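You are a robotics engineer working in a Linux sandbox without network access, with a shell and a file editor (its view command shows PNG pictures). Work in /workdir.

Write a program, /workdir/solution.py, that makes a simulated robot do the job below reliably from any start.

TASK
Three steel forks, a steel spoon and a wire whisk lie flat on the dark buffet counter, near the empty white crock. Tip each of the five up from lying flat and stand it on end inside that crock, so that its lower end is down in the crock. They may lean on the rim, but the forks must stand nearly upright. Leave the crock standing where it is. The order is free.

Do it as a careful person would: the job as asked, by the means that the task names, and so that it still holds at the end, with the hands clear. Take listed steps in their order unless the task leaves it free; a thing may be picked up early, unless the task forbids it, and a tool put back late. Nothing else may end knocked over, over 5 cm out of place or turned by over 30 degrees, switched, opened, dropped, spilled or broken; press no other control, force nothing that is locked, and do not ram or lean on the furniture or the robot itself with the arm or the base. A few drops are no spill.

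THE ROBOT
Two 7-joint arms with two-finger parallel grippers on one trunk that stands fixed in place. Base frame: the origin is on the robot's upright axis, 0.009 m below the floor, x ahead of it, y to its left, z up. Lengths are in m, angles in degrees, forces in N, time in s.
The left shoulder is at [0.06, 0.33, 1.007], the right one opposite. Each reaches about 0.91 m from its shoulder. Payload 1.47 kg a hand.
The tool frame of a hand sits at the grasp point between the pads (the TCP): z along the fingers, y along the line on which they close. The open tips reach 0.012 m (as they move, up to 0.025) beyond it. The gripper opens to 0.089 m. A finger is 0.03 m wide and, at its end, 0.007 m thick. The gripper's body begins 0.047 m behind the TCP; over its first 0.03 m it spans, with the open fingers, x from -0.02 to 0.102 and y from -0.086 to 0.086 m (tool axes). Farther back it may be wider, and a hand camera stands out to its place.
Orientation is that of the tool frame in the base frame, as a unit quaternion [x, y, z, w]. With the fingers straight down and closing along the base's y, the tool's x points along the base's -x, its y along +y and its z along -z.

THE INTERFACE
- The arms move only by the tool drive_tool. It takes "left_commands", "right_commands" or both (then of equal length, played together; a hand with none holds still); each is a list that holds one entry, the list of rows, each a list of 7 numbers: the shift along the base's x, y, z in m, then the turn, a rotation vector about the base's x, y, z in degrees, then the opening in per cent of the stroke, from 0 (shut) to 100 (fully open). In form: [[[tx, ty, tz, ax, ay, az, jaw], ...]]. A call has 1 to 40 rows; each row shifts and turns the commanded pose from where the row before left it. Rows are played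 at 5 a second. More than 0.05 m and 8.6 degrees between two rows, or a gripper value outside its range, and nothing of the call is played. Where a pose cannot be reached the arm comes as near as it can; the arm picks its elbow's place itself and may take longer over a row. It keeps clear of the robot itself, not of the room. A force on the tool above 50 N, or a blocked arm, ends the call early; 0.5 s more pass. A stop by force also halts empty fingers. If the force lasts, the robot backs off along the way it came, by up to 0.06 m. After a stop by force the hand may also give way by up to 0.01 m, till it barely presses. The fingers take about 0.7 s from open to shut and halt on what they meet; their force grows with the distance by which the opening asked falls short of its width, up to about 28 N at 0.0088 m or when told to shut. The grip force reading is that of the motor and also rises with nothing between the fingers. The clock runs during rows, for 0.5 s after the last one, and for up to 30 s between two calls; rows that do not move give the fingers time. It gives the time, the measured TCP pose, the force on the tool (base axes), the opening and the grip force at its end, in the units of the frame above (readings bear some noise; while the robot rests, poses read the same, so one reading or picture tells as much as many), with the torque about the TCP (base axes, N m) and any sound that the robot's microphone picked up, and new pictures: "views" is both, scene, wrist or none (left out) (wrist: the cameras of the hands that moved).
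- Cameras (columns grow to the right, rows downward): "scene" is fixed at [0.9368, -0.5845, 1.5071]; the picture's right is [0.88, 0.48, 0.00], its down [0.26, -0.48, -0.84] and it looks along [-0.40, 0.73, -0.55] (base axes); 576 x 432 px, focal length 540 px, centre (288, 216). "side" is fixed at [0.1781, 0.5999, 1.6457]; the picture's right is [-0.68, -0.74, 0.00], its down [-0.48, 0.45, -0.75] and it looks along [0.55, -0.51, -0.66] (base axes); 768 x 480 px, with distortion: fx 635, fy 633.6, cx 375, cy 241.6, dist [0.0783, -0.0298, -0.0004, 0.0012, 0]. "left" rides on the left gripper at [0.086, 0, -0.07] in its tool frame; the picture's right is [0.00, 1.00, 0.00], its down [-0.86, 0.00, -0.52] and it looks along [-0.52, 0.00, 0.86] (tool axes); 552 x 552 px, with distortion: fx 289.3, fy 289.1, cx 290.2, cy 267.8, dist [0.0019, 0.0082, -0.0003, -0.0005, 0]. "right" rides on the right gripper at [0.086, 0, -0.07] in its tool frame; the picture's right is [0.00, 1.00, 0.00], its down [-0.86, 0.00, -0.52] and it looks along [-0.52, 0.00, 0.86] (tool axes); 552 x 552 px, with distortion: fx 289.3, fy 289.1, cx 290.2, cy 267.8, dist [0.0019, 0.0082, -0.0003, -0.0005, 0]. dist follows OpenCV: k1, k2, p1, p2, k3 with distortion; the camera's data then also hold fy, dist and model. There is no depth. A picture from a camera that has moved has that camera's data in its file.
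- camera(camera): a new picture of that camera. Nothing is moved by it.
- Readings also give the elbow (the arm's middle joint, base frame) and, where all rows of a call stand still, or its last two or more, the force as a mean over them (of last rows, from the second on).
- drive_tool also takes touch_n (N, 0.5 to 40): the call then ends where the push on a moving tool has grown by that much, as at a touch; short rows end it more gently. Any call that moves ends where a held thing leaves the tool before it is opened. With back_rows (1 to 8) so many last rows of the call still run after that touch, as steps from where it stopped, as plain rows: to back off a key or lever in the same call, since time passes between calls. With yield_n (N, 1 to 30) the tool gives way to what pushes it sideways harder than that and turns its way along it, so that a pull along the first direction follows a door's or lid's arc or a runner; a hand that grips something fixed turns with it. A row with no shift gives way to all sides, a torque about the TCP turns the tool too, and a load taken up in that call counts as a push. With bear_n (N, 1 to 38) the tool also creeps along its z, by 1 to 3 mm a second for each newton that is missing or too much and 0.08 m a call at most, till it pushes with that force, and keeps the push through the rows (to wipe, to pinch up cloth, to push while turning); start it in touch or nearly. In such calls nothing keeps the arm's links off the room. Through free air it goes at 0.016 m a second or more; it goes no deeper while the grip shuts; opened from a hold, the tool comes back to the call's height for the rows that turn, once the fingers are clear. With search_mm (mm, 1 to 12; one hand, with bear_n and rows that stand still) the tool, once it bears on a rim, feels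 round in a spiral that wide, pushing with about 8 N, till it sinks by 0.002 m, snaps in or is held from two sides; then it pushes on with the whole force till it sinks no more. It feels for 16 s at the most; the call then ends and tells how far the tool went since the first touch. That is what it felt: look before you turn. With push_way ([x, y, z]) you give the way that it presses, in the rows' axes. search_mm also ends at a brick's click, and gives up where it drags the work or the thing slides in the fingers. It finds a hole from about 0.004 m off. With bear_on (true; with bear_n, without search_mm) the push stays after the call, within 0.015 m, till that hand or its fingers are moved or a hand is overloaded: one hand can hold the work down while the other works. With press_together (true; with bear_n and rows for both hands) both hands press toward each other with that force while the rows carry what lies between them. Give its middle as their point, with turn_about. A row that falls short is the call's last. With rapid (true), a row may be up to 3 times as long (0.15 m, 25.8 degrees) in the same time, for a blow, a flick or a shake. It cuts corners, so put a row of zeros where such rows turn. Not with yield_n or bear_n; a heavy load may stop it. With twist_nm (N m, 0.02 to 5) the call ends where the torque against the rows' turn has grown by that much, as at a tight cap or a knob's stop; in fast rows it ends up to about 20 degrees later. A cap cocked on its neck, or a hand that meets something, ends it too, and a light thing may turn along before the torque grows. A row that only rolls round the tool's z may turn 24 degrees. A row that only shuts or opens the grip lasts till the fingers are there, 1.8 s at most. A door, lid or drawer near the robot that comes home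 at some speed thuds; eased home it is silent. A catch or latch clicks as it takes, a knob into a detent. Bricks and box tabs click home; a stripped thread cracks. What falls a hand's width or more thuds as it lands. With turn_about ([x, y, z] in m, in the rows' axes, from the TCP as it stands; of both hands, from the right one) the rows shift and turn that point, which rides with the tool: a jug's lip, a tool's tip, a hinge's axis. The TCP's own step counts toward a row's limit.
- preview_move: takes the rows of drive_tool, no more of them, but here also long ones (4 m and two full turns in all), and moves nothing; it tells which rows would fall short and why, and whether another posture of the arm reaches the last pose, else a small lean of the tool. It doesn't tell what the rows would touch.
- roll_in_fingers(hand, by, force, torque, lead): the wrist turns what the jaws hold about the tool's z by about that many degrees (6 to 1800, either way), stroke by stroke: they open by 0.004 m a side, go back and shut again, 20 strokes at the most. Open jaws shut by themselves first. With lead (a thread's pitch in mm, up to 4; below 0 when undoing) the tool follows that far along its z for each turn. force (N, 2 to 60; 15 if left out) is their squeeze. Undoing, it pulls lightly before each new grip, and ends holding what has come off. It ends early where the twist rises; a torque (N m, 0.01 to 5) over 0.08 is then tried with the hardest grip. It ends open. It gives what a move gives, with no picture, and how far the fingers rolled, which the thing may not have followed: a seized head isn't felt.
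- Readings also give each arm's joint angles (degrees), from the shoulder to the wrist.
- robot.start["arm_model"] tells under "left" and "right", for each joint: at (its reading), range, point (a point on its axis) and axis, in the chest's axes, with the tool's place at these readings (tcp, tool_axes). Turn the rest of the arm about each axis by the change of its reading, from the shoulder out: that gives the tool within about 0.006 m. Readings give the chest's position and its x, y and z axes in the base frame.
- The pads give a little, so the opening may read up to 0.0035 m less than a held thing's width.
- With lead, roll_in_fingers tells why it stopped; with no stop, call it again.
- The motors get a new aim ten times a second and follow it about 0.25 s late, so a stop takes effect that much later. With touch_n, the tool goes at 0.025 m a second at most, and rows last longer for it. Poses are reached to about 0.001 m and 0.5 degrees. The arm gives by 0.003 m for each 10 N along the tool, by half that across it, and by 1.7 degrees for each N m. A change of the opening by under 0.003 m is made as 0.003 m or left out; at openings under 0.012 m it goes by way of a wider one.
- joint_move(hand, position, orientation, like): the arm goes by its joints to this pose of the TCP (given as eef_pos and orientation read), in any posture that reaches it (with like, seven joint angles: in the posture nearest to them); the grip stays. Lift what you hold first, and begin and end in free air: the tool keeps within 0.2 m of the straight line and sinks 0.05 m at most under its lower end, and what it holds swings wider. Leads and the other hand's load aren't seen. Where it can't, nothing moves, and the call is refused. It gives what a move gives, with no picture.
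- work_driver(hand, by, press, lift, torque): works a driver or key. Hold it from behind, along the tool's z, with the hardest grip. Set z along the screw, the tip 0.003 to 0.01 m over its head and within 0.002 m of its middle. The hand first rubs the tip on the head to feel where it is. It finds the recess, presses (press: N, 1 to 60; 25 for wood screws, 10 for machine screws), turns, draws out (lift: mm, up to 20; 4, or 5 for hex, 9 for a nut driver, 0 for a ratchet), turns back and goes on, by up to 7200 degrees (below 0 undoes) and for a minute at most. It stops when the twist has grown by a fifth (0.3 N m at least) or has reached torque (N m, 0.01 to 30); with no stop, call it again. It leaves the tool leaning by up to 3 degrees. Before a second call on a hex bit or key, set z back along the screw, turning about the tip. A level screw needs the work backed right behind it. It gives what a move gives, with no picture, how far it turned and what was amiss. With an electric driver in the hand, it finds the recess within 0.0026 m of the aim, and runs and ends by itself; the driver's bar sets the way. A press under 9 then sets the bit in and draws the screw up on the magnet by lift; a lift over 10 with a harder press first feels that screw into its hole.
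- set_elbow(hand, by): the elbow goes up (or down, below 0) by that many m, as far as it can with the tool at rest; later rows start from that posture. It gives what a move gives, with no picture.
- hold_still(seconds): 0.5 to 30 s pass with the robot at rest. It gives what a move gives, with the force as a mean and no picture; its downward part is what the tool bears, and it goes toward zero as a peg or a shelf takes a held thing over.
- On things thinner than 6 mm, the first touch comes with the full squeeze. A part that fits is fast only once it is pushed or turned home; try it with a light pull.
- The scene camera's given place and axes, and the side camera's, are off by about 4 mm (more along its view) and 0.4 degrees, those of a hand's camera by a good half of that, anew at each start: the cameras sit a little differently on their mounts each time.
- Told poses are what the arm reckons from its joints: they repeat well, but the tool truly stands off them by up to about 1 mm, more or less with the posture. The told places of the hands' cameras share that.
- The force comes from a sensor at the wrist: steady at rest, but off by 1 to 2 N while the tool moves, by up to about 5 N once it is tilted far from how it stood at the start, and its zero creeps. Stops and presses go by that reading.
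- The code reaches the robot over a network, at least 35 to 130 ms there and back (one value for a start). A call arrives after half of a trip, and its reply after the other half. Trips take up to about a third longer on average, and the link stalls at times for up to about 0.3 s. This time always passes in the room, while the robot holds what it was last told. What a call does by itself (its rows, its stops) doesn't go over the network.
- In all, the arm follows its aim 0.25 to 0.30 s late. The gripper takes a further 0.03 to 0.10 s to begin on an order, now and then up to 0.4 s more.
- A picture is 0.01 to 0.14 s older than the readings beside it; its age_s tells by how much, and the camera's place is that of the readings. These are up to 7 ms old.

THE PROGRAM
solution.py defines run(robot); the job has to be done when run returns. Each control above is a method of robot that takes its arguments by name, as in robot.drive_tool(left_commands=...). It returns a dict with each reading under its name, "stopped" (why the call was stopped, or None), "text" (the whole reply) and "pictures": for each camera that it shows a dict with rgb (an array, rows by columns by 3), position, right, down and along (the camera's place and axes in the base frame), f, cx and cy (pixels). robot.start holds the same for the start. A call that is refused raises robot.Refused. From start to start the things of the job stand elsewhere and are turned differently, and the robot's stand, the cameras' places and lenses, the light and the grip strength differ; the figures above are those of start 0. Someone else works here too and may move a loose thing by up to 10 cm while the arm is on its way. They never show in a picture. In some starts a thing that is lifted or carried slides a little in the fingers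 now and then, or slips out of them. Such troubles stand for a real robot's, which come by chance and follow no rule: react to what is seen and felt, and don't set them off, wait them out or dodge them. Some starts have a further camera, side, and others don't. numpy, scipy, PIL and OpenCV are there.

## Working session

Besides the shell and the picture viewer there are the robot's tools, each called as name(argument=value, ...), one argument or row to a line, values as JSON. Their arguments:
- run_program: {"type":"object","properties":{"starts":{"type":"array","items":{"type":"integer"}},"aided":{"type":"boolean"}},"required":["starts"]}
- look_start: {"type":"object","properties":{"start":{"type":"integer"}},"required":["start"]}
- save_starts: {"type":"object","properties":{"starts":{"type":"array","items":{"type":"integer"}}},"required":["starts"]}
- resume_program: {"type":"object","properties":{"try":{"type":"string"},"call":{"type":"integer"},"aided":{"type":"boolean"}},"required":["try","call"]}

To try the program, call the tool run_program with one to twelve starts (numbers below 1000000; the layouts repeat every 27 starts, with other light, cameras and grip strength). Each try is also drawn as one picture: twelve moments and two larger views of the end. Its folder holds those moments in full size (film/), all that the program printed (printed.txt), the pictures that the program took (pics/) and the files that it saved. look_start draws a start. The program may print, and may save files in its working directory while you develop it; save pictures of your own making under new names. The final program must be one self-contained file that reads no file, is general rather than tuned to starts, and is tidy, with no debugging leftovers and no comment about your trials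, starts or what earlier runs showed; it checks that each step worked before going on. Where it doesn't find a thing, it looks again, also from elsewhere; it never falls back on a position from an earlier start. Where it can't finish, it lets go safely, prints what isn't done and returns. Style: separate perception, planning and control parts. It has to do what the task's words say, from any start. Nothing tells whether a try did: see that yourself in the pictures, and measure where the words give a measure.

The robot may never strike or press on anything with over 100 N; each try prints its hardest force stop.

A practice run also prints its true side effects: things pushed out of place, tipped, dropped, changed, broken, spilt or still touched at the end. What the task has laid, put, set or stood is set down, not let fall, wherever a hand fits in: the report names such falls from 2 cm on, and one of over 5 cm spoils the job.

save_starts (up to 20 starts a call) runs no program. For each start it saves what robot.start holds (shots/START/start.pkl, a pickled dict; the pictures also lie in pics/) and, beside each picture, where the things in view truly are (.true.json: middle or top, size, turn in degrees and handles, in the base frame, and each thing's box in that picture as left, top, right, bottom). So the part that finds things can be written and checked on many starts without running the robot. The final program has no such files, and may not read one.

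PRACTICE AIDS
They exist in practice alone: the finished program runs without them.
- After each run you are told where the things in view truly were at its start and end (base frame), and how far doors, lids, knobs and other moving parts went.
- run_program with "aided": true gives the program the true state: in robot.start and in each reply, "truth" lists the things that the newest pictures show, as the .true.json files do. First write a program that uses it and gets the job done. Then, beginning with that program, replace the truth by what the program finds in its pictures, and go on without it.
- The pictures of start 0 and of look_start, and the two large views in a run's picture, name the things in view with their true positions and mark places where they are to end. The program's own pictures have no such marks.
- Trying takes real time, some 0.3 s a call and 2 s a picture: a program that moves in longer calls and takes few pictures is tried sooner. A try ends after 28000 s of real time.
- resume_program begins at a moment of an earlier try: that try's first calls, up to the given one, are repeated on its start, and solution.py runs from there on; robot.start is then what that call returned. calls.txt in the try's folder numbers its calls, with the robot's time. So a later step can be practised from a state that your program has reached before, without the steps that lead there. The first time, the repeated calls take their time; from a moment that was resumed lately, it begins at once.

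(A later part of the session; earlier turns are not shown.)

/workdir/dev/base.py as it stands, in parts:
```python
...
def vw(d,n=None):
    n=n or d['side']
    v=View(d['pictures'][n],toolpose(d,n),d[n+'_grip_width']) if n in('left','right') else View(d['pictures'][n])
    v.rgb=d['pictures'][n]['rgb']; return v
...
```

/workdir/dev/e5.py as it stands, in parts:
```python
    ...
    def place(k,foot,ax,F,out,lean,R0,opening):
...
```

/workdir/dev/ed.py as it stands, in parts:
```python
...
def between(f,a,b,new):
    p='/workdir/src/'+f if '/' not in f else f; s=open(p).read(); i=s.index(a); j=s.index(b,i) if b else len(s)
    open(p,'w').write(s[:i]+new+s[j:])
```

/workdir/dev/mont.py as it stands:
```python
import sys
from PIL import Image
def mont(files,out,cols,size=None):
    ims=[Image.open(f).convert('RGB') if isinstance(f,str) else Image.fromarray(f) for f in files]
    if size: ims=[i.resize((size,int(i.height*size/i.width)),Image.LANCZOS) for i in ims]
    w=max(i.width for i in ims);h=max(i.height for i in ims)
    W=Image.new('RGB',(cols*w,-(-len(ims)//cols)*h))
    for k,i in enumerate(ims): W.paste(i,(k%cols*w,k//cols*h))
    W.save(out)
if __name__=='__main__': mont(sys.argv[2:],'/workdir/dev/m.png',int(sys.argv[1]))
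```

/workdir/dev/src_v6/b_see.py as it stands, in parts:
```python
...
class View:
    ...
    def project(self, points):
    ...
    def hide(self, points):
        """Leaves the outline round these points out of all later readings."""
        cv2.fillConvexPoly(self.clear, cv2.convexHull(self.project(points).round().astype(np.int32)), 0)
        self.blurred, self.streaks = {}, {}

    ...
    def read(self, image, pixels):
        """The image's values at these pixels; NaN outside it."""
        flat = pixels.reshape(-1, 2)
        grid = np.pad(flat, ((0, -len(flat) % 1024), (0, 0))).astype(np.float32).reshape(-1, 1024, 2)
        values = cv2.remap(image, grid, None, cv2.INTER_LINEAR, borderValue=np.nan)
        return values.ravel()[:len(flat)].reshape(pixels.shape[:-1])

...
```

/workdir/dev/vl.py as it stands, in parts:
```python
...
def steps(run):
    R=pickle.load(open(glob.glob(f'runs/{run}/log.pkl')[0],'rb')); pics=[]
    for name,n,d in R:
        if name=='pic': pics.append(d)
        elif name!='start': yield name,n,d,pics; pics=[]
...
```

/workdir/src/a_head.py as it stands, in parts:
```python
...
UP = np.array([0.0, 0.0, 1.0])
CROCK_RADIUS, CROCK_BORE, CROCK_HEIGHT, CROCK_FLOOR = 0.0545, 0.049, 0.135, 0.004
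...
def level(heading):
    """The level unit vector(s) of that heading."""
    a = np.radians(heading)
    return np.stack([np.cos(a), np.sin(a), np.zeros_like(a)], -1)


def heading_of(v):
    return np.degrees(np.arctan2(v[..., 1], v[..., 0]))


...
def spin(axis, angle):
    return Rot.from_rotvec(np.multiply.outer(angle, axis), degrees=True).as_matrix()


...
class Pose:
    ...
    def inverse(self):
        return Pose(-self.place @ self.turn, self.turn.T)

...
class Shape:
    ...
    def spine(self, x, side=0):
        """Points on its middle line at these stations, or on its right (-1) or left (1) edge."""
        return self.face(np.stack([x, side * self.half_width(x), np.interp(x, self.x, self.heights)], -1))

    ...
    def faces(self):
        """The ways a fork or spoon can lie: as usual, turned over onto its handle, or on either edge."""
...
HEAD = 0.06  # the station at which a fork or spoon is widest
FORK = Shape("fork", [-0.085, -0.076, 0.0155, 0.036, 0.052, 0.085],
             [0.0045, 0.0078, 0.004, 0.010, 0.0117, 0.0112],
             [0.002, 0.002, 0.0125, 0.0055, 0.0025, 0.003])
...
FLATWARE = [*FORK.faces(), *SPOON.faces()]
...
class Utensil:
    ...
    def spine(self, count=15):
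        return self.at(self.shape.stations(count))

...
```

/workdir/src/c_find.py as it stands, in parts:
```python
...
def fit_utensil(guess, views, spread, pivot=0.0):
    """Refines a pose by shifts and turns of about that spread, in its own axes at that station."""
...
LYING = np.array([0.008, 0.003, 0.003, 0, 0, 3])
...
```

```bash
cd /workdir && cp -r src dev/src_v7 && cat dev/t11.py dev/vl.py dev/z_drop.py dev/z_log.py dev/g.sh dev/b.sh dev/r.sh
```

```text
# candidates in logged surveys with truth
import sys
a=sys.argv[1:]; sys.argv=['x']
exec(open('dev/vl.py').read().split("if __name__")[0])
def tag(s): return s.name[0]+('E' if s.on_edge else 'O' if s.turned_over else 'N')
if a[0]=='f':
    for s in FLATWARE: print(tag(s),np.degrees(np.arccos(s.face.turn[2,2])).round(),np.round(1e3*s.spine(np.array(s.x))[:,1:]).T.tolist())
    sys.exit()
for spec in a:
  run,_,ns=spec.partition(':')
  for name,n,d,pics in steps(run):
    if name!='survey' or (ns and str(n) not in ns.split(',')): continue
    if len(pics) in (7,10) and n<50: pics=pics[-7:-2]
    for k in range(0,len(pics)-4,5):
        views=[vw(p) for p in pics[k:k+4]]; counter=Pose(*d['counter'])
        ring = d['crock'] + CROCK_RADIUS * level(np.arange(0, 360, 15))
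        for view in views: view.hide(np.vstack([ring + 0.03 * UP, ring + CROCK_HEIGHT * UP]))
        t=time.time(); ALL=find_flatware(views,counter); t=time.time()-t; F=[u for u in distinct(ALL) if u.score>0.42]
        T=[t for t in d['truth'] or [] if t['name'] in('fork','spoon') and t['foot_top_z'][1]<d['crock'][2]+0.1]
        out=[]; hit=set()
        for u in F:
            m=[i for i,t_ in enumerate(T) if np.linalg.norm((t_['centre']-u.pose.place)[:2])<0.03]; hit|=set(m)
            alt={}
            for o in sorted(ALL,key=lambda o:-o.score):
                if o.overlap(u)>=0.35: alt.setdefault(tag(o.shape),o.score)
            if m and T[m[0]]['tilt']<5 and tag(u.shape)==T[m[0]]['name'][0]+'N': out.append('ok%.0f(%.0f)'%(100*u.score,100*(u.score-list(alt.values())[1]))); continue
            out.append((f"<{T[m[0]]['name'][0]}{T[m[0]]['tilt']} d{wrap(heading_of(u.pose.turn[:,0])-T[m[0]]['yaw']):.0f} "+' '.join(f'{k_}{100*v:.0f}' for k_,v in list(alt.items())[:4])+'>') if m else f"x{tag(u.shape)}{100*u.score:.0f}@{np.round(100*counter.inverse()(u.pose.place)[:2]).astype(int).tolist()}")
        print(run[-4:],n,k,f'{t:.0f}s',' '.join(out),*[f"MISS {t_['name'][0]}{t_['tilt']}" for i,t_ in enumerate(T) if i not in hit],flush=True)
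# vl.py RUN step[,step] [max] : overlay pictures taken in these steps
exec(open('dev/base.py').read())
def U_(t): return Utensil(SH[t[0]],Pose(t[1],t[2]),t[3])
def steps(run):
    R=pickle.load(open(glob.glob(f'runs/{run}/log.pkl')[0],'rb')); pics=[]
    for name,n,d in R:
        if name=='pic': pics.append(d)
        elif name!='start': yield name,n,d,pics; pics=[]
if __name__=='__main__':
    ims=[]
    for run in sys.argv[1].split(','):
      for name,n,d,pics in steps(run):
        if name in sys.argv[2].split(',') or str(n) in sys.argv[2].split(','):
            us=[U_(t) for t in d['lying']+d['standing']]+[U_(t[0]) for t in d['held'] if name!='aim']
            for p in pics:
                im=draw(vw(p),us if not os.environ.get('RAW') else [],d['crock'] if not os.environ.get('RAW') else None); cv2.putText(im,f'{run} {name} {n}',(5,545),0,0.6,(255,255,0),2); ims.append(im)
    sl=eval('slice(%s)'%(sys.argv[3] if len(sys.argv)>3 else 12))
    ims=ims[sl]; mont(ims,'dev/m.png',4 if len(ims)>6 else 3 if len(ims)>4 else 2,460 if len(ims)>6 else None)

# ---- practice: let go of a carried utensil now and then, to exercise the recovery ----
_D={'on':False,'left':3}
def _mark(name):
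    old=getattr(Job,name)
    def new(self,poses,grasp=None,like=None):
        if 'R' not in _D: _D['R']=np.random.default_rng(int(abs(self.scene.crock[0])*1e7))
        _D['on']=grasp is not None and abs(poses[0](grasp.held.at(0.08))[2]-poses[0](grasp.held.at(-0.08))[2])>0.1; _D['g']=grasp; _D['j']=self
        try: return old(self,poses,grasp,like)
        finally: _D['on']=False
    setattr(Job,name,new)
_mark('travel')
_play=Arm.play
def _p2(self,rows,**o):
    if _D['on'] and _D['left'] and _D['R'].random()<0.22:
        _D['left']-=1; _D['on']=False; g=_D['g']; up=abs(self.tool(g.held.at(0.08))[2]-self.tool(g.held.at(-0.08))[2])>0.1
        n=int(len(rows)*(_D['R'].uniform(0.1,0.6) if up else _D['R'].uniform(0.4,1)))+1
        s=_play(self,rows[:n],**o)
        if s: return s
        C=_D['j'].scene.counter.inverse()@self.tool; f,t=C(g.held.at(g.foot)),C(g.held.at(-g.foot))
        self.set_opening(self.width+0.02); self.set_opening(self.width)
        T=[(np.round(100*_D['j'].scene.counter.inverse()(x['centre'])).astype(int).tolist(),x['tilt']) for x in _T['t'] if x['name']==g.held.shape.name]
        print('# DROP',g.held.shape.name,'foot',np.round(100*f),'lean %.0f toward %.0f'%(np.degrees(np.arccos(unit(t-f)[2])),heading_of(t-f)),T)
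        return 'dropped for practice'
    return _play(self,rows,**o)
Arm.play=_p2

# ---- dev logging ----
import pickle, traceback, time
_REC=[]; _T={}
def _truth():
    T=_T.get('t',[]); return '; '.join(f"{t['name'][:2]} {t['centre']} y{t['yaw']:.0f} t{t['tilt']} {t['foot_top_z']}" for t in T if t['name'] in('fork','spoon','whisk') and (t['tilt']>2 or t['foot_top_z'][1]>0.93))
class _Spy:
    def __init__(s,r): s.r=r; s.start=r.start; s.Refused=r.Refused
    def __getattr__(s,n):
        def f(**k):
            try: r=getattr(s.r,n)(**k)
            except s.Refused as e: print('# REFUSED',n,e); raise
            _T['n']=_T.get('n',0)+1
            if 'truth' in r: _T['t']=r['truth']
            side=k.get('hand') or k.get('camera') or ('left' if 'left_commands' in k else 'right')
            if r.get('pictures'): r['side']=side; _REC.append(('pic',_T['n'],r))
            if side+'_eef_pos' in r: print('     ',_T['n'],n[:5],side[0],{a:b for a,b in k.items() if a in('touch_n','bear_n','views')},'t',r['time'],r[side+'_eef_pos'],'F',r[side+'_force'],'w',r[side+'_grip_width'],'q',np.round(r[side+'_joint angles']).astype(int).tolist(),np.round(np.array(k['like'])-r[side+'_joint angles']).astype(int).tolist() if 'like' in k and np.abs(np.array(k['like'])-r[side+'_joint angles']).max()>3 else '',(r['stopped'] or '')[:90])
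            if n=='preview_move' and 'every row' not in r['text']: print('# PREVIEW',r['text'][:300].replace('\n',' '))
            if 'leant' in r['text']: print('# LEANT',[l for l in r['text'].split('\n') if 'leant' in l])
            now={f"{t['name'][:2]} {t['centre']} y{t['yaw']:.0f} t{t['tilt']}" for t in _T.get('t',[]) if t['name'] in('fork','spoon','whisk','cutlery crock')}
            if now-_T.get('old',set()): print('      0      >','; '.join(now-_T.get('old',set())))
            _T['old']=now|{o for o in _T.get('old',set()) if o.endswith('t0')}
            return r
        return f
def _wrap(cls,name,after=None):
    old=getattr(cls,name)
    def new(self,*a,**k):
        try:
            r=old(self,*a,**k)
        finally:
            if cls is Job: _REC.append((name,_T.get('n'),_state(self,a)))
        if after: print('#',name,after(self,r,*a).replace('array','').replace('np.float64','').replace('np.float32','').replace('(','').replace(')','').replace('.,','').replace('.]',']'))
        return r
    setattr(cls,name,new)
def _u(u): return (u.shape.name,u.pose.place.copy(),u.pose.turn.copy(),u.score)
def _state(j,a):
    s=j.scene; g=[x for x in a if isinstance(x,Grasp)]
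    return dict(crock=s.crock.copy(),counter=(s.counter.place.copy(),s.counter.turn),lying=[_u(u) for u in s.lying],standing=[_u(u) for u in s.standing],held=[(_u(Utensil(x.held.shape,j.arm.tool@x.held.pose,x.held.score)),x.station) for x in g],truth=_T.get('t'),outward=j.planner.outward,q=j.arm.posture)
def _err(u):
    c=u.pose([0,0,0.027 if u.shape is WHISK else 0.007]); T=[t for t in _T.get('t',[]) if t['name']==u.shape.name]
    if not T: return ''
    t=min(T,key=lambda t:np.linalg.norm(t['centre']-c)); return f"{np.round(1e3*(c-t['centre'])).astype(int)} t{t['tilt']}"
def _d(u): return f"{u.shape.name[0]} {np.round(u.pose.place,3).tolist()} {heading_of(u.pose.turn[:,0]):.0f} s{u.score:.2f}{'E' if u.shape.on_edge else 'O' if u.shape.turned_over else ''}"
for _n in('survey',): _wrap(Job,_n,lambda j,r,*a:f"crock {np.round(j.scene.crock,4)} edge {np.round(j.scene.counter.inverse()(j.scene.crock)[0],3)} {heading_of(j.scene.counter.turn[:,0]):.0f} "+' | '.join(map(_d,j.scene.lying)))
_wrap(Job,'slide',lambda j,r,g,l:f'{g.held.shape.name} st {g.station} by {np.round(l.tool.place-g.tool.place,3)}'); _wrap(Job,'aim'); _wrap(Job,'advance')
def _pk(j,r,u,g): _T['held']=g.held.pose; return f"{_d(u)} aim {j.aimed:.2f} st {g.station:.3f} w {j.arm.width} {_err(Utensil(u.shape,j.arm.tool@g.held.pose))}"
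_wrap(Job,'pick',_pk)
def _in(j,r,g):
    d=_T['held'].inverse()@g.held.pose; c=g.held.shape.spine(g.station)
    return f"{r} crock {j.crock_dbg} score {g.held.score:.2f} shift {np.round((d(c)-c)*1000)} turn {np.round(Rot.from_matrix(d.turn).as_rotvec(degrees=True))} err {_err(Utensil(g.held.shape,j.arm.tool@g.held.pose))}"
_wrap(Job,'inspect',_in)
_wrap(Job,'confirm',lambda j,r,*a:f"{j.planner.dbg} dz {1e3*j.higher:.0f} {j.stood} "+' | '.join(u.shape.name[0]+_err(u) for u in j.scene.standing))
def run(robot):
    spy=_Spy(robot); _REC.append(('start',0,robot.start))
    try: _run(spy)
    except Exception: print('# CRASH',traceback.format_exc())
    pickle.dump(_REC,open('log.pkl','wb'))
    print('\n'*3000)
#!/bin/bash
# g.sh RUN -> compact summary
for d in /workdir/runs/$1*; do echo "== $(basename $d)"; grep -v '^      [0-9]' $d/printed.txt | grep -v '^$' | grep -v '^# pick' | grep -v '^# inspect True crock \[0. 0. 0\]' | python3 -c "
import sys,re
out=''
for l in sys.stdin:
    l=l.rstrip()
    if l.startswith('# confirm'):
        m=re.match(r'# confirm (\[.*?\]) dz (\S+) (\S+), (\[.*?\]) (.*)',l); d=eval(m[1]); last=m[5].split(' | ')[-1]
        out+=' <%d,%d%s dz%s %s %s>'%(d[0],d[1],(',give%d'%d[5] if d[5] else '')+(',g55' if d[3]<70 else ''),m[2],m[3],re.sub(' +',' ',last))
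    elif l.startswith(('# survey','# map_scene')):
        out+='\n'+l[2:5]+' '+re.search(r'edge \S+ \S+',l)[0]+' '+' '.join(a+b for a,b in re.findall(r'([wfs]) \[.*?\] \S+ s(\S+)',l))
    else: out+='\n'+l[:${2:-130}]
print(out.strip())
"; done
#!/bin/bash
cd /workdir; cat src/*.py > solution.py
if [ "$1" != final ]; then echo "_run=run" >> solution.py; cat dev/z_log.py >> solution.py; fi
python3 -m py_compile solution.py && wc -l solution.py; python3 -m pyflakes solution.py 2>/dev/null
true
#!/bin/bash
cd /workdir; dev/b.sh; cat dev/z_resume.py >> solution.py; echo "_resume('$1',$2)" >> solution.py
```

```bash
cd /workdir && export OMP_NUM_THREADS=1 OPENBLAS_NUM_THREADS=1 && cat dev/base.py | head -40; cat > dev/t16.py <<'E'
import sys
sys.argv=['x']
exec(open('dev/vl.py').read().split("if __name__")[0])
seen=set()
for f in sorted(glob.glob('runs/0[34]*/log.pkl')):
    run=f.split('/')[1]
    try:
      for name,n,d,pics in steps(run):
        if name!='survey': continue
        for t in d['truth'] or []:
            if t['name'] in('fork','spoon') and t['tilt']>5 and t['foot_top_z'][1]<d['crock'][2]+0.1:
                k=(run,t['name'],t['tilt'])
                if k in seen: continue
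                seen.add(k); c=Pose(*d['counter']).inverse()(t['centre'])
                print(run,n,t['name'],t['tilt'],'h',round(1e3*(t['foot_top_z'][1]-t['foot_top_z'][0])),'foot',round(1e3*(t['foot_top_z'][0]-d['crock'][2])),np.round(c*1e3).astype(int))
    except Exception as e: print(run,e)
E
python3 dev/t16.py; python3 dev/t11.py f
```

```text
import pickle,json,glob,time,sys,os
sys.path.insert(0,'/workdir/dev')
from mont import mont
exec(''.join(open(f).read() for f in sorted(glob.glob('/workdir/src/*.py'))))
SH={'fork':FORK,'spoon':SPOON,'whisk':WHISK}
def toolpose(d,n): return Pose(np.array(d[n+'_eef_pos']),Rot.from_quat(d[n+'_orientation']).as_matrix())
def vw(d,n=None):
    n=n or d['side']
    v=View(d['pictures'][n],toolpose(d,n),d[n+'_grip_width']) if n in('left','right') else View(d['pictures'][n])
    v.rgb=d['pictures'][n]['rgb']; return v
def truths(T):
    c=[t for t in T if t['name']=='cutlery crock']; C=np.array([*c[0]['centre'][:2],c[0]['foot_top_z'][0]]) if c else None
    U=[]
    for t in T:
        if t['name'] in SH:
            p=np.array([*t['centre'][:2],t['foot_top_z'][0] if C is None else C[2]])
            if t['name']=='whisk': p[:2]=(np.array(t['handles'][0])+0.079*level(t['yaw']))[:2]
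            U.append(Utensil(SH[t['name']],Pose(p,spin(UP,t['yaw']))))
    return C,U
def err(u,U):
    c=[t for t in U if t.shape is u.shape]
    if not c: return 'none'
    t=min(c,key=lambda t:np.linalg.norm(t.pose.place-u.pose.place)); d=t.pose.inverse()@u.pose
    return f"{u.shape.name[0]} {u.score:.2f} {np.round(d.place*1000).astype(int)} {heading_of(d.turn[:,0]):.0f}"
def draw(v,us=(),crock=None,scale=1):
    im=v.rgb.copy(); im[v.clear==0]=im[v.clear==0]//2+np.array([0,0,70],np.uint8); im=cv2.resize(im,None,fx=scale,fy=scale,interpolation=cv2.INTER_CUBIC)
    def dots(P,col):
        for p in (v.project(P)+0.5)*scale-0.5: cv2.circle(im,tuple(np.round(p*4).astype(int).tolist()),5,col,-1,shift=2)
    for u in us:
        if u.shape is WHISK:
            x=WHISK.stations(50); s=unit(np.cross(u.pose.turn[:,0],u.pose.place-v.origin))
            for k in(-1,1): dots(u.at(x)+k*np.outer(WHISK.half_width(x),s),(0,255,0))
        else: dots(u.pose(outline(u.shape,40)[0]),(255,0,0) if u.shape is FORK else (255,0,255))
    if crock is not None:
        for z in(0,CROCK_HEIGHT): dots(crock+z*UP+CROCK_RADIUS*level(np.arange(0,360,10.)),(0,200,255))
    return im
039_start1030 115 spoon 145 h 42 foot -16 [157  40   5]
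039_start1030 192 spoon 176 h 25 foot -6 [135  50   7]
039_start1030 293 spoon 174 h 31 foot -8 [157  75   7]
039_start1031 152 fork 11 h 45 foot -1 [ 151 -158   21]
039_start1032 292 spoon 171 h 40 foot -8 [294 153  12]
039_start1034 60 spoon 6 h 25 foot -2 [ 140 -141   10]
039_start1035 302 fork 125 h 31 foot -9 [227 -81   7]
039_start1047 178 fork 125 h 31 foot -12 [ 171 -162    4]
040_start1047 16 fork 125 h 31 foot -12 [ 171 -162    4]
040_start1047 34 fork 174 h 31 foot -13 [ 158 -105    3]
041_start1035 20 fork 125 h 31 foot -9 [227 -81   7]
041_start1035 38 fork 157 h 36 foot -12 [223 -78   6]
041_start1035 56 fork 174 h 31 foot -10 [171 -64   6]
042_start1050 193 spoon 178 h 19 foot -4 [ 124 -128    6]
042_start1050 343 fork 127 h 32 foot -11 [258 124   5]
042_start1050 413 fork 125 h 31 foot -11 [43 -1  5]
042_start1050 441 fork 154 h 37 foot -14 [260 123   4]
042_start1050 497 fork 174 h 31 foot -12 [206  95   4]
042_start1051 64 spoon 6 h 18 foot -3 [ 215 -129    6]
042_start1053 388 fork 125 h 31 foot -10 [229 123   6]
042_start1053 406 fork 174 h 31 foot -11 [173  84   4]
042_start1053 448 fork 127 h 31 foot -10 [ 81 219   6]
042_start1054 61 spoon 174 h 30 foot -7 [ 211 -112    8]
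042_start1054 163 spoon 173 h 36 foot -8 [127  69  10]
042_start1054 352 fork 125 h 30 foot -9 [ 129 -143    6]
042_start1054 404 fork 174 h 31 foot -11 [126 -84   5]
fN 0.0 [[0.0, 0.0, 0.0, 0.0, 0.0, 0.0], [2.0, 2.0, 12.0, 6.0, 2.0, 3.0]]
fO 173.0 [[0.0, 0.0, 0.0, 0.0, 0.0, 0.0], [0.0, 1.0, 1.0, 11.0, 16.0, 19.0]]
fE 122.0 [[2.0, 2.0, 11.0, 5.0, 2.0, 3.0], [8.0, 8.0, 5.0, 9.0, 11.0, 12.0]]
fE 122.0 [[-2.0, -2.0, -11.0, -5.0, -2.0, -3.0], [8.0, 8.0, 5.0, 9.0, 11.0, 12.0]]
sN 0.0 [[0.0, 0.0, 0.0, 0.0, 0.0, 0.0, 0.0, 0.0, 0.0], [2.0, 3.0, 13.0, 6.0, 7.0, 7.0, 7.0, 8.0, 8.0]]
sO 174.0 [[0.0, 0.0, 0.0, 0.0, 0.0, 0.0, 0.0, 0.0, 0.0], [1.0, 1.0, 1.0, 11.0, 11.0, 12.0, 13.0, 13.0, 14.0]]
sE 145.0 [[1.0, 2.0, 8.0, 3.0, 4.0, 4.0, 4.0, 5.0, 5.0], [6.0, 6.0, 4.0, 11.0, 11.0, 11.0, 12.0, 12.0, 12.0]]
sE 145.0 [[-1.0, -2.0, -8.0, -3.0, -4.0, -4.0, -4.0, -5.0, -5.0], [6.0, 6.0, 4.0, 11.0, 11.0, 11.0, 12.0, 12.0, 12.0]]
```

```bash
cd /workdir && export OMP_NUM_THREADS=1 OPENBLAS_NUM_THREADS=1 && cat > dev/t17.py <<'E'
import sys
sys.argv=['x']
exec(open('dev/vl.py').read().split("if __name__")[0])
ims=[]
for run,N in (('039_start1030',293),('039_start1030',192),('042_start1054',61),('042_start1054',163),('042_start1050',193),('039_start1032',292)):
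  for name,n,d,pics in steps(run):
    if name!='survey' or n!=N: continue
    views=[vw(p) for p in pics[:4]]
    ring = d['crock'] + CROCK_RADIUS * level(np.arange(0, 360, 15))
    for view in views: view.hide(np.vstack([ring + 0.03 * UP, ring + CROCK_HEIGHT * UP]))
    t=[t for t in d['truth'] if t['name']=='spoon'][0]
    base=[s for s in FLATWARE if s.name=='spoon'][1]
    out=[]; best=None
    for pitch in (-3,0,3,6,9,12,15):
        piv=base.spine(0.018); R=spin([0,1,0],pitch)
        sh=replace(base,face=Pose(piv-R@piv,R)@base.face)
        u=max((fit_utensil(Utensil(sh,Pose(np.array([*t['centre'][:2],d['crock'][2]]),spin(UP,t['yaw']+w))),views,LYING) for w in (0,180)),key=lambda u:u.score)
        out.append(f"{pitch}:{u.score:.2f}/{1e3*(u.pose.place[2]-d['crock'][2]):.0f}")
        if best is None or u.score>best.score: best=u
    print(run,n,t['tilt'],t['size'] if 'size' in t else '',*out)
    for v in (views[0],views[2]):
        c=v.project(best.pose.place).astype(int); im=np.pad(v.rgb,((90,90),(90,90),(0,0)))[c[1]:c[1]+180,c[0]:c[0]+180]
        if im.shape[:2]==(180,180): ims.append(cv2.resize(im,None,fx=2,fy=2,interpolation=cv2.INTER_CUBIC))
mont(ims,'dev/m.png',4,None)
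E
python3 dev/t17.py
```

```text
039_start1030 293 174 [0.165, 0.036, 0.014] -3:0.75/1 0:0.77/1 3:0.78/1 6:0.80/2 9:0.82/4 12:0.82/-0 15:0.81/-1
039_start1030 192 176 [0.165, 0.036, 0.014] -3:0.64/2 0:0.67/3 3:0.68/2 6:0.71/3 9:0.72/2 12:0.72/-0 15:0.71/-1
042_start1054 61 174 [0.165, 0.036, 0.014] -3:0.73/3 0:0.75/3 3:0.78/1 6:0.82/-1 9:0.84/-2 12:0.88/-1 15:0.91/-2
042_start1054 163 173 [0.165, 0.036, 0.014] -3:0.69/4 0:0.70/4 3:0.72/4 6:0.73/4 9:0.77/5 12:0.78/4 15:0.79/2
042_start1050 193 178 [0.165, 0.036, 0.014] -3:0.75/3 0:0.77/5 3:0.78/3 6:0.80/5 9:0.82/2 12:0.82/1 15:0.80/-1
039_start1032 292 171 [0.165, 0.036, 0.014] -3:0.56/6 0:0.57/5 3:0.61/2 6:0.67/3 9:0.73/1 12:0.78/-0 15:0.81/0
```

View /workdir/dev/m.png

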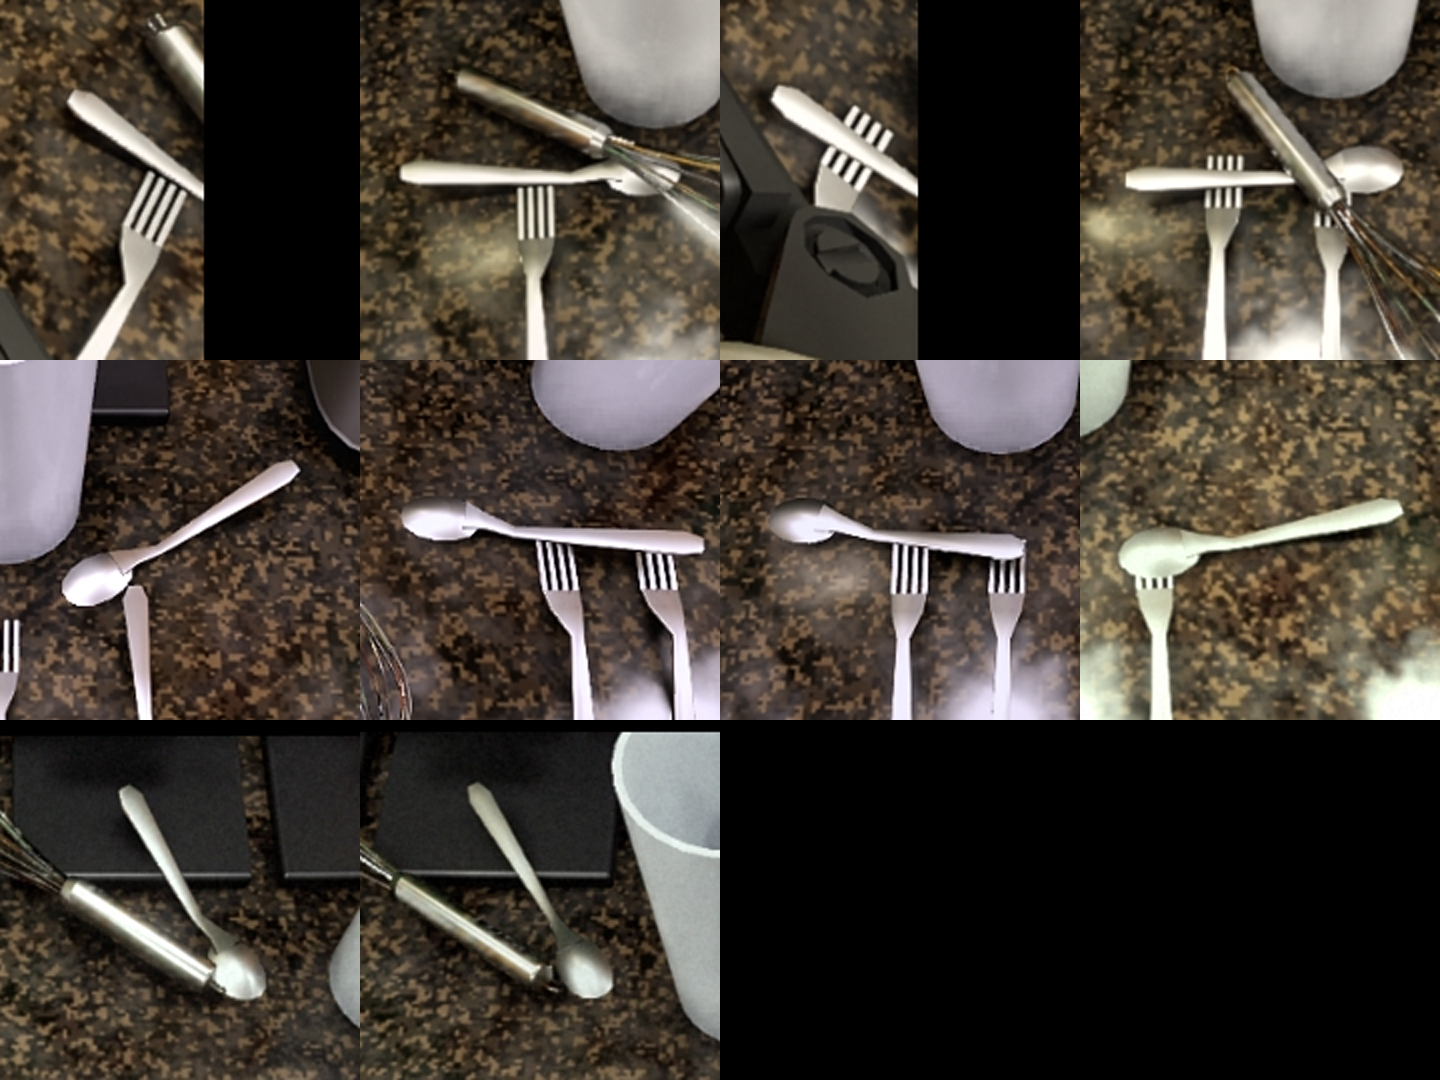

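```bash
cd /workdir && export OMP_NUM_THREADS=1 OPENBLAS_NUM_THREADS=1 && sed -e "s/for run,N in (.*/for run,N in (('040_start1047',34),('041_start1035',56),('042_start1050',497),('042_start1053',406),('042_start1054',404)):/" -e "s/if t\['name'\]=='spoon'\]/if t['name']=='fork' and t['tilt']>170]/" -e "s/s.name=='spoon'/s.name=='fork'/" dev/t17.py > dev/t18.py && python3 dev/t18.py
```

```text
040_start1047 34 174 [0.17, 0.023, 0.013] -3:0.78/-4 0:0.83/-3 3:0.80/-4 6:0.69/-5 9:0.60/-4 12:0.56/-7 15:0.54/-8
041_start1035 56 174 [0.17, 0.023, 0.013] -3:0.83/5 0:0.88/5 3:0.85/5 6:0.78/5 9:0.75/6 12:0.70/2 15:0.67/-2
042_start1050 497 174 [0.17, 0.023, 0.013] -3:0.78/5 0:0.80/5 3:0.78/5 6:0.71/4 9:0.65/3 12:0.59/-1 15:0.57/-0
042_start1053 406 174 [0.17, 0.023, 0.013] -3:0.74/-1 0:0.79/-1 3:0.72/-2 6:0.58/-5 9:0.51/-5 12:0.55/-5 15:0.52/-6
042_start1054 404 174 [0.17, 0.023, 0.013] -3:0.84/1 0:0.87/1 3:0.85/-1 6:0.81/-1 9:0.76/-0 12:0.74/-2 15:0.72/1
```

```bash
cd /workdir && grep -h '^# pick' runs/0[2-4]*/printed.txt | python3 -c "
import sys,re,collections
D=collections.defaultdict(list)
for l in sys.stdin:
    m=re.match(r'# pick (\w) .* s[\d.]+([OE]?) aim \S+ st (\S+) w (\S+)',l)
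    if m: D[(m[1],m[2],m[3])].append(float(m[4])*1e3)
for k,v in sorted(D.items()):
    v.sort(); print(k,len(v),[round(x,1) for x in (v if len(v)<9 else v[:4]+[v[len(v)//2]]+v[-3:])])
"
```

```text
('f', '', '-0.002') 179 [9.7, 9.7, 9.9, 10.3, 11.2, 11.3, 11.3, 11.8]
('f', '', '-0.074') 190 [16.6, 16.6, 16.6, 16.6, 16.8, 16.8, 16.8, 16.8]
('f', '', '0.018') 2 [16.0, 16.4]
('f', 'O', '-0.074') 3 [16.7, 16.8, 16.8]
('f', 'O', '0.018') 1 [2.9]
('f', 'O', '0.060') 3 [22.8, 22.9, 22.9]
('s', '', '-0.002') 68 [3.2, 9.9, 9.9, 9.9, 11.2, 11.6, 11.7, 11.8]
('s', '', '-0.072') 69 [16.5, 16.5, 16.6, 16.6, 16.8, 16.8, 16.8, 16.8]
('s', '', '0.018') 3 [13.3, 13.7, 13.9]
('s', 'O', '-0.072') 2 [16.3, 16.5]
('s', 'O', '0.018') 3 [9.9, 11.6, 11.9]
('w', '', '-0.025') 4 [20.3, 20.6, 21.6, 22.1]
('w', '', '-0.036') 17 [18.6, 18.8, 19.8, 19.9, 20.0, 20.5, 20.8, 20.8]
('w', '', '-0.050') 10 [19.2, 19.5, 19.9, 20.0, 20.1, 20.4, 20.5, 20.8]
('w', '', '-0.080') 2 [20.1, 20.4]
('w', '', '0.040') 49 [39.1, 39.5, 40.0, 40.3, 42.2, 43.7, 44.0, 44.5]
('w', '', '0.070') 2 [54.0, 54.8]
```

```bash
cd /workdir && export OMP_NUM_THREADS=1 OPENBLAS_NUM_THREADS=1 && python3 - <<'E'
exec(open('/workdir/dev/ed.py').read())
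between('a_head.py','    def faces(self):','            normal = np.cross','''    def faces(self):
        """The ways a fork or spoon can lie: as usual, turned over onto its heavier end, or on either edge."""
        yield self
        handle, neck = self.x[1:3]
        heavy = handle if self is FORK else self.x[-1]
        for contacts in (([heavy, heavy, neck], np.array([1, -1, 1])),
                         ([handle, HEAD, neck], 1), ([handle, HEAD, neck], -1)):
            a, b, c = self.spine(*contacts)
''')
E
cat dev/ed.py; sed -n 118,135p src/a_head.py; python3 dev/t11.py f
```

```text
def sub(f,a,b,n=1):
    p='/workdir/src/'+f if '/' not in f else f; s=open(p).read()
    assert s.count(a)==n,(f,a,s.count(a)); open(p,'w').write(s.replace(a,b))
def between(f,a,b,new):
    p='/workdir/src/'+f if '/' not in f else f; s=open(p).read(); i=s.index(a); j=s.index(b,i) if b else len(s)
    open(p,'w').write(s[:i]+new+s[j:])
        heavy = handle if self is FORK else self.x[-1]
        for contacts in (([heavy, heavy, neck], np.array([1, -1, 1])),
                         ([handle, HEAD, neck], 1), ([handle, HEAD, neck], -1)):
            a, b, c = self.spine(*contacts)
            normal = np.cross(b - a, c - a)
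            turn = Rot.align_vectors([UP, [1, 0, 0]], [unit(-normal * normal[2]), [1, 0, 0]], [1e4, 1])[0].as_matrix()
            yield replace(self, face=Pose((0.0015 - turn[2] @ a) * UP, turn))


HEAD = 0.06  # the station at which a fork or spoon is widest
FORK = Shape("fork", [-0.085, -0.076, 0.0155, 0.036, 0.052, 0.085],
             [0.0045, 0.0078, 0.004, 0.010, 0.0117, 0.0112],
             [0.002, 0.002, 0.0125, 0.0055, 0.0025, 0.003])
SPOON = Shape("spoon", [-0.083, -0.073, 0.018, 0.040, 0.047, 0.061, 0.073, 0.081, 0.083],
              [0.0045, 0.008, 0.004, 0.006, 0.0125, 0.0175, 0.0165, 0.0105, 0.007],
              [0.002, 0.003, 0.013, 0.0055, 0.007, 0.007, 0.007, 0.008, 0.008])
WHISK = Shape("whisk", [-0.144, -0.133, -0.019, -0.015, 0.020, 0.060, 0.085, 0.105, 0.125, 0.138, 0.144],
              [0.005, 0.010, 0.010, 0.005, 0.011, 0.022, 0.0265, 0.027, 0.021, 0.012, 0.002],
fN 0.0 [[0.0, 0.0, 0.0, 0.0, 0.0, 0.0], [2.0, 2.0, 12.0, 6.0, 2.0, 3.0]]
fO 173.0 [[0.0, 0.0, 0.0, 0.0, 0.0, 0.0], [0.0, 1.0, 1.0, 11.0, 16.0, 19.0]]
fE 122.0 [[2.0, 2.0, 11.0, 5.0, 2.0, 3.0], [8.0, 8.0, 5.0, 9.0, 11.0, 12.0]]
fE 122.0 [[-2.0, -2.0, -11.0, -5.0, -2.0, -3.0], [8.0, 8.0, 5.0, 9.0, 11.0, 12.0]]
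sN 0.0 [[0.0, 0.0, 0.0, 0.0, 0.0, 0.0, 0.0, 0.0, 0.0], [2.0, 3.0, 13.0, 6.0, 7.0, 7.0, 7.0, 8.0, 8.0]]
sO 176.0 [[0.0, 0.0, 0.0, 0.0, 0.0, 0.0, 0.0, 0.0, 0.0], [20.0, 18.0, 1.0, 7.0, 5.0, 4.0, 3.0, 2.0, 1.0]]
sE 145.0 [[1.0, 2.0, 8.0, 3.0, 4.0, 4.0, 4.0, 5.0, 5.0], [6.0, 6.0, 4.0, 11.0, 11.0, 11.0, 12.0, 12.0, 12.0]]
sE 145.0 [[-1.0, -2.0, -8.0, -3.0, -4.0, -4.0, -4.0, -5.0, -5.0], [6.0, 6.0, 4.0, 11.0, 11.0, 11.0, 12.0, 12.0, 12.0]]
```

```bash
cd /workdir && export OMP_NUM_THREADS=1 OPENBLAS_NUM_THREADS=1 && cat > dev/t19.py <<'E'
import sys
sys.argv=['x']
exec(open('dev/vl.py').read().split("if __name__")[0])
ims=[]
for run,N in (('042_start1050',529),('042_start1053',448),('042_start1054',352)):
  for name,n,d,pics in steps(run):
    if name!='survey' or n!=N: continue
    views=[vw(p) for p in pics[:4]+pics[5:9]]
    t=[t for t in d['truth'] if t['name']=='fork' and t['tilt']>110][0]; print(run,n,t['tilt'],t['yaw'],len(pics),Pose(*d['counter']).inverse()(t['centre']),heading_of(d['counter'][1][:,0]))
    for v in (views*2)[:8]:
        c=v.project(np.array(t['centre'])).astype(int).clip(0,550); im=np.pad(v.rgb,((110,110),(110,110),(0,0)))[c[1]:c[1]+220,c[0]:c[0]+220]
        ims.append(im)
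mont(ims,'dev/m.png',8,None)
E
python3 dev/t19.py
```

```text
042_start1050 529 125 1.0 10 [ 0.04317185 -0.00081378  0.00548293] -4.0015485884148925
042_start1053 448 127 179.0 10 [0.08082414 0.21890275 0.00601757] -3.1525554276764707
042_start1054 352 125 107.0 10 [ 0.12850388 -0.14329905  0.00558293] -2.7161999008242197
```

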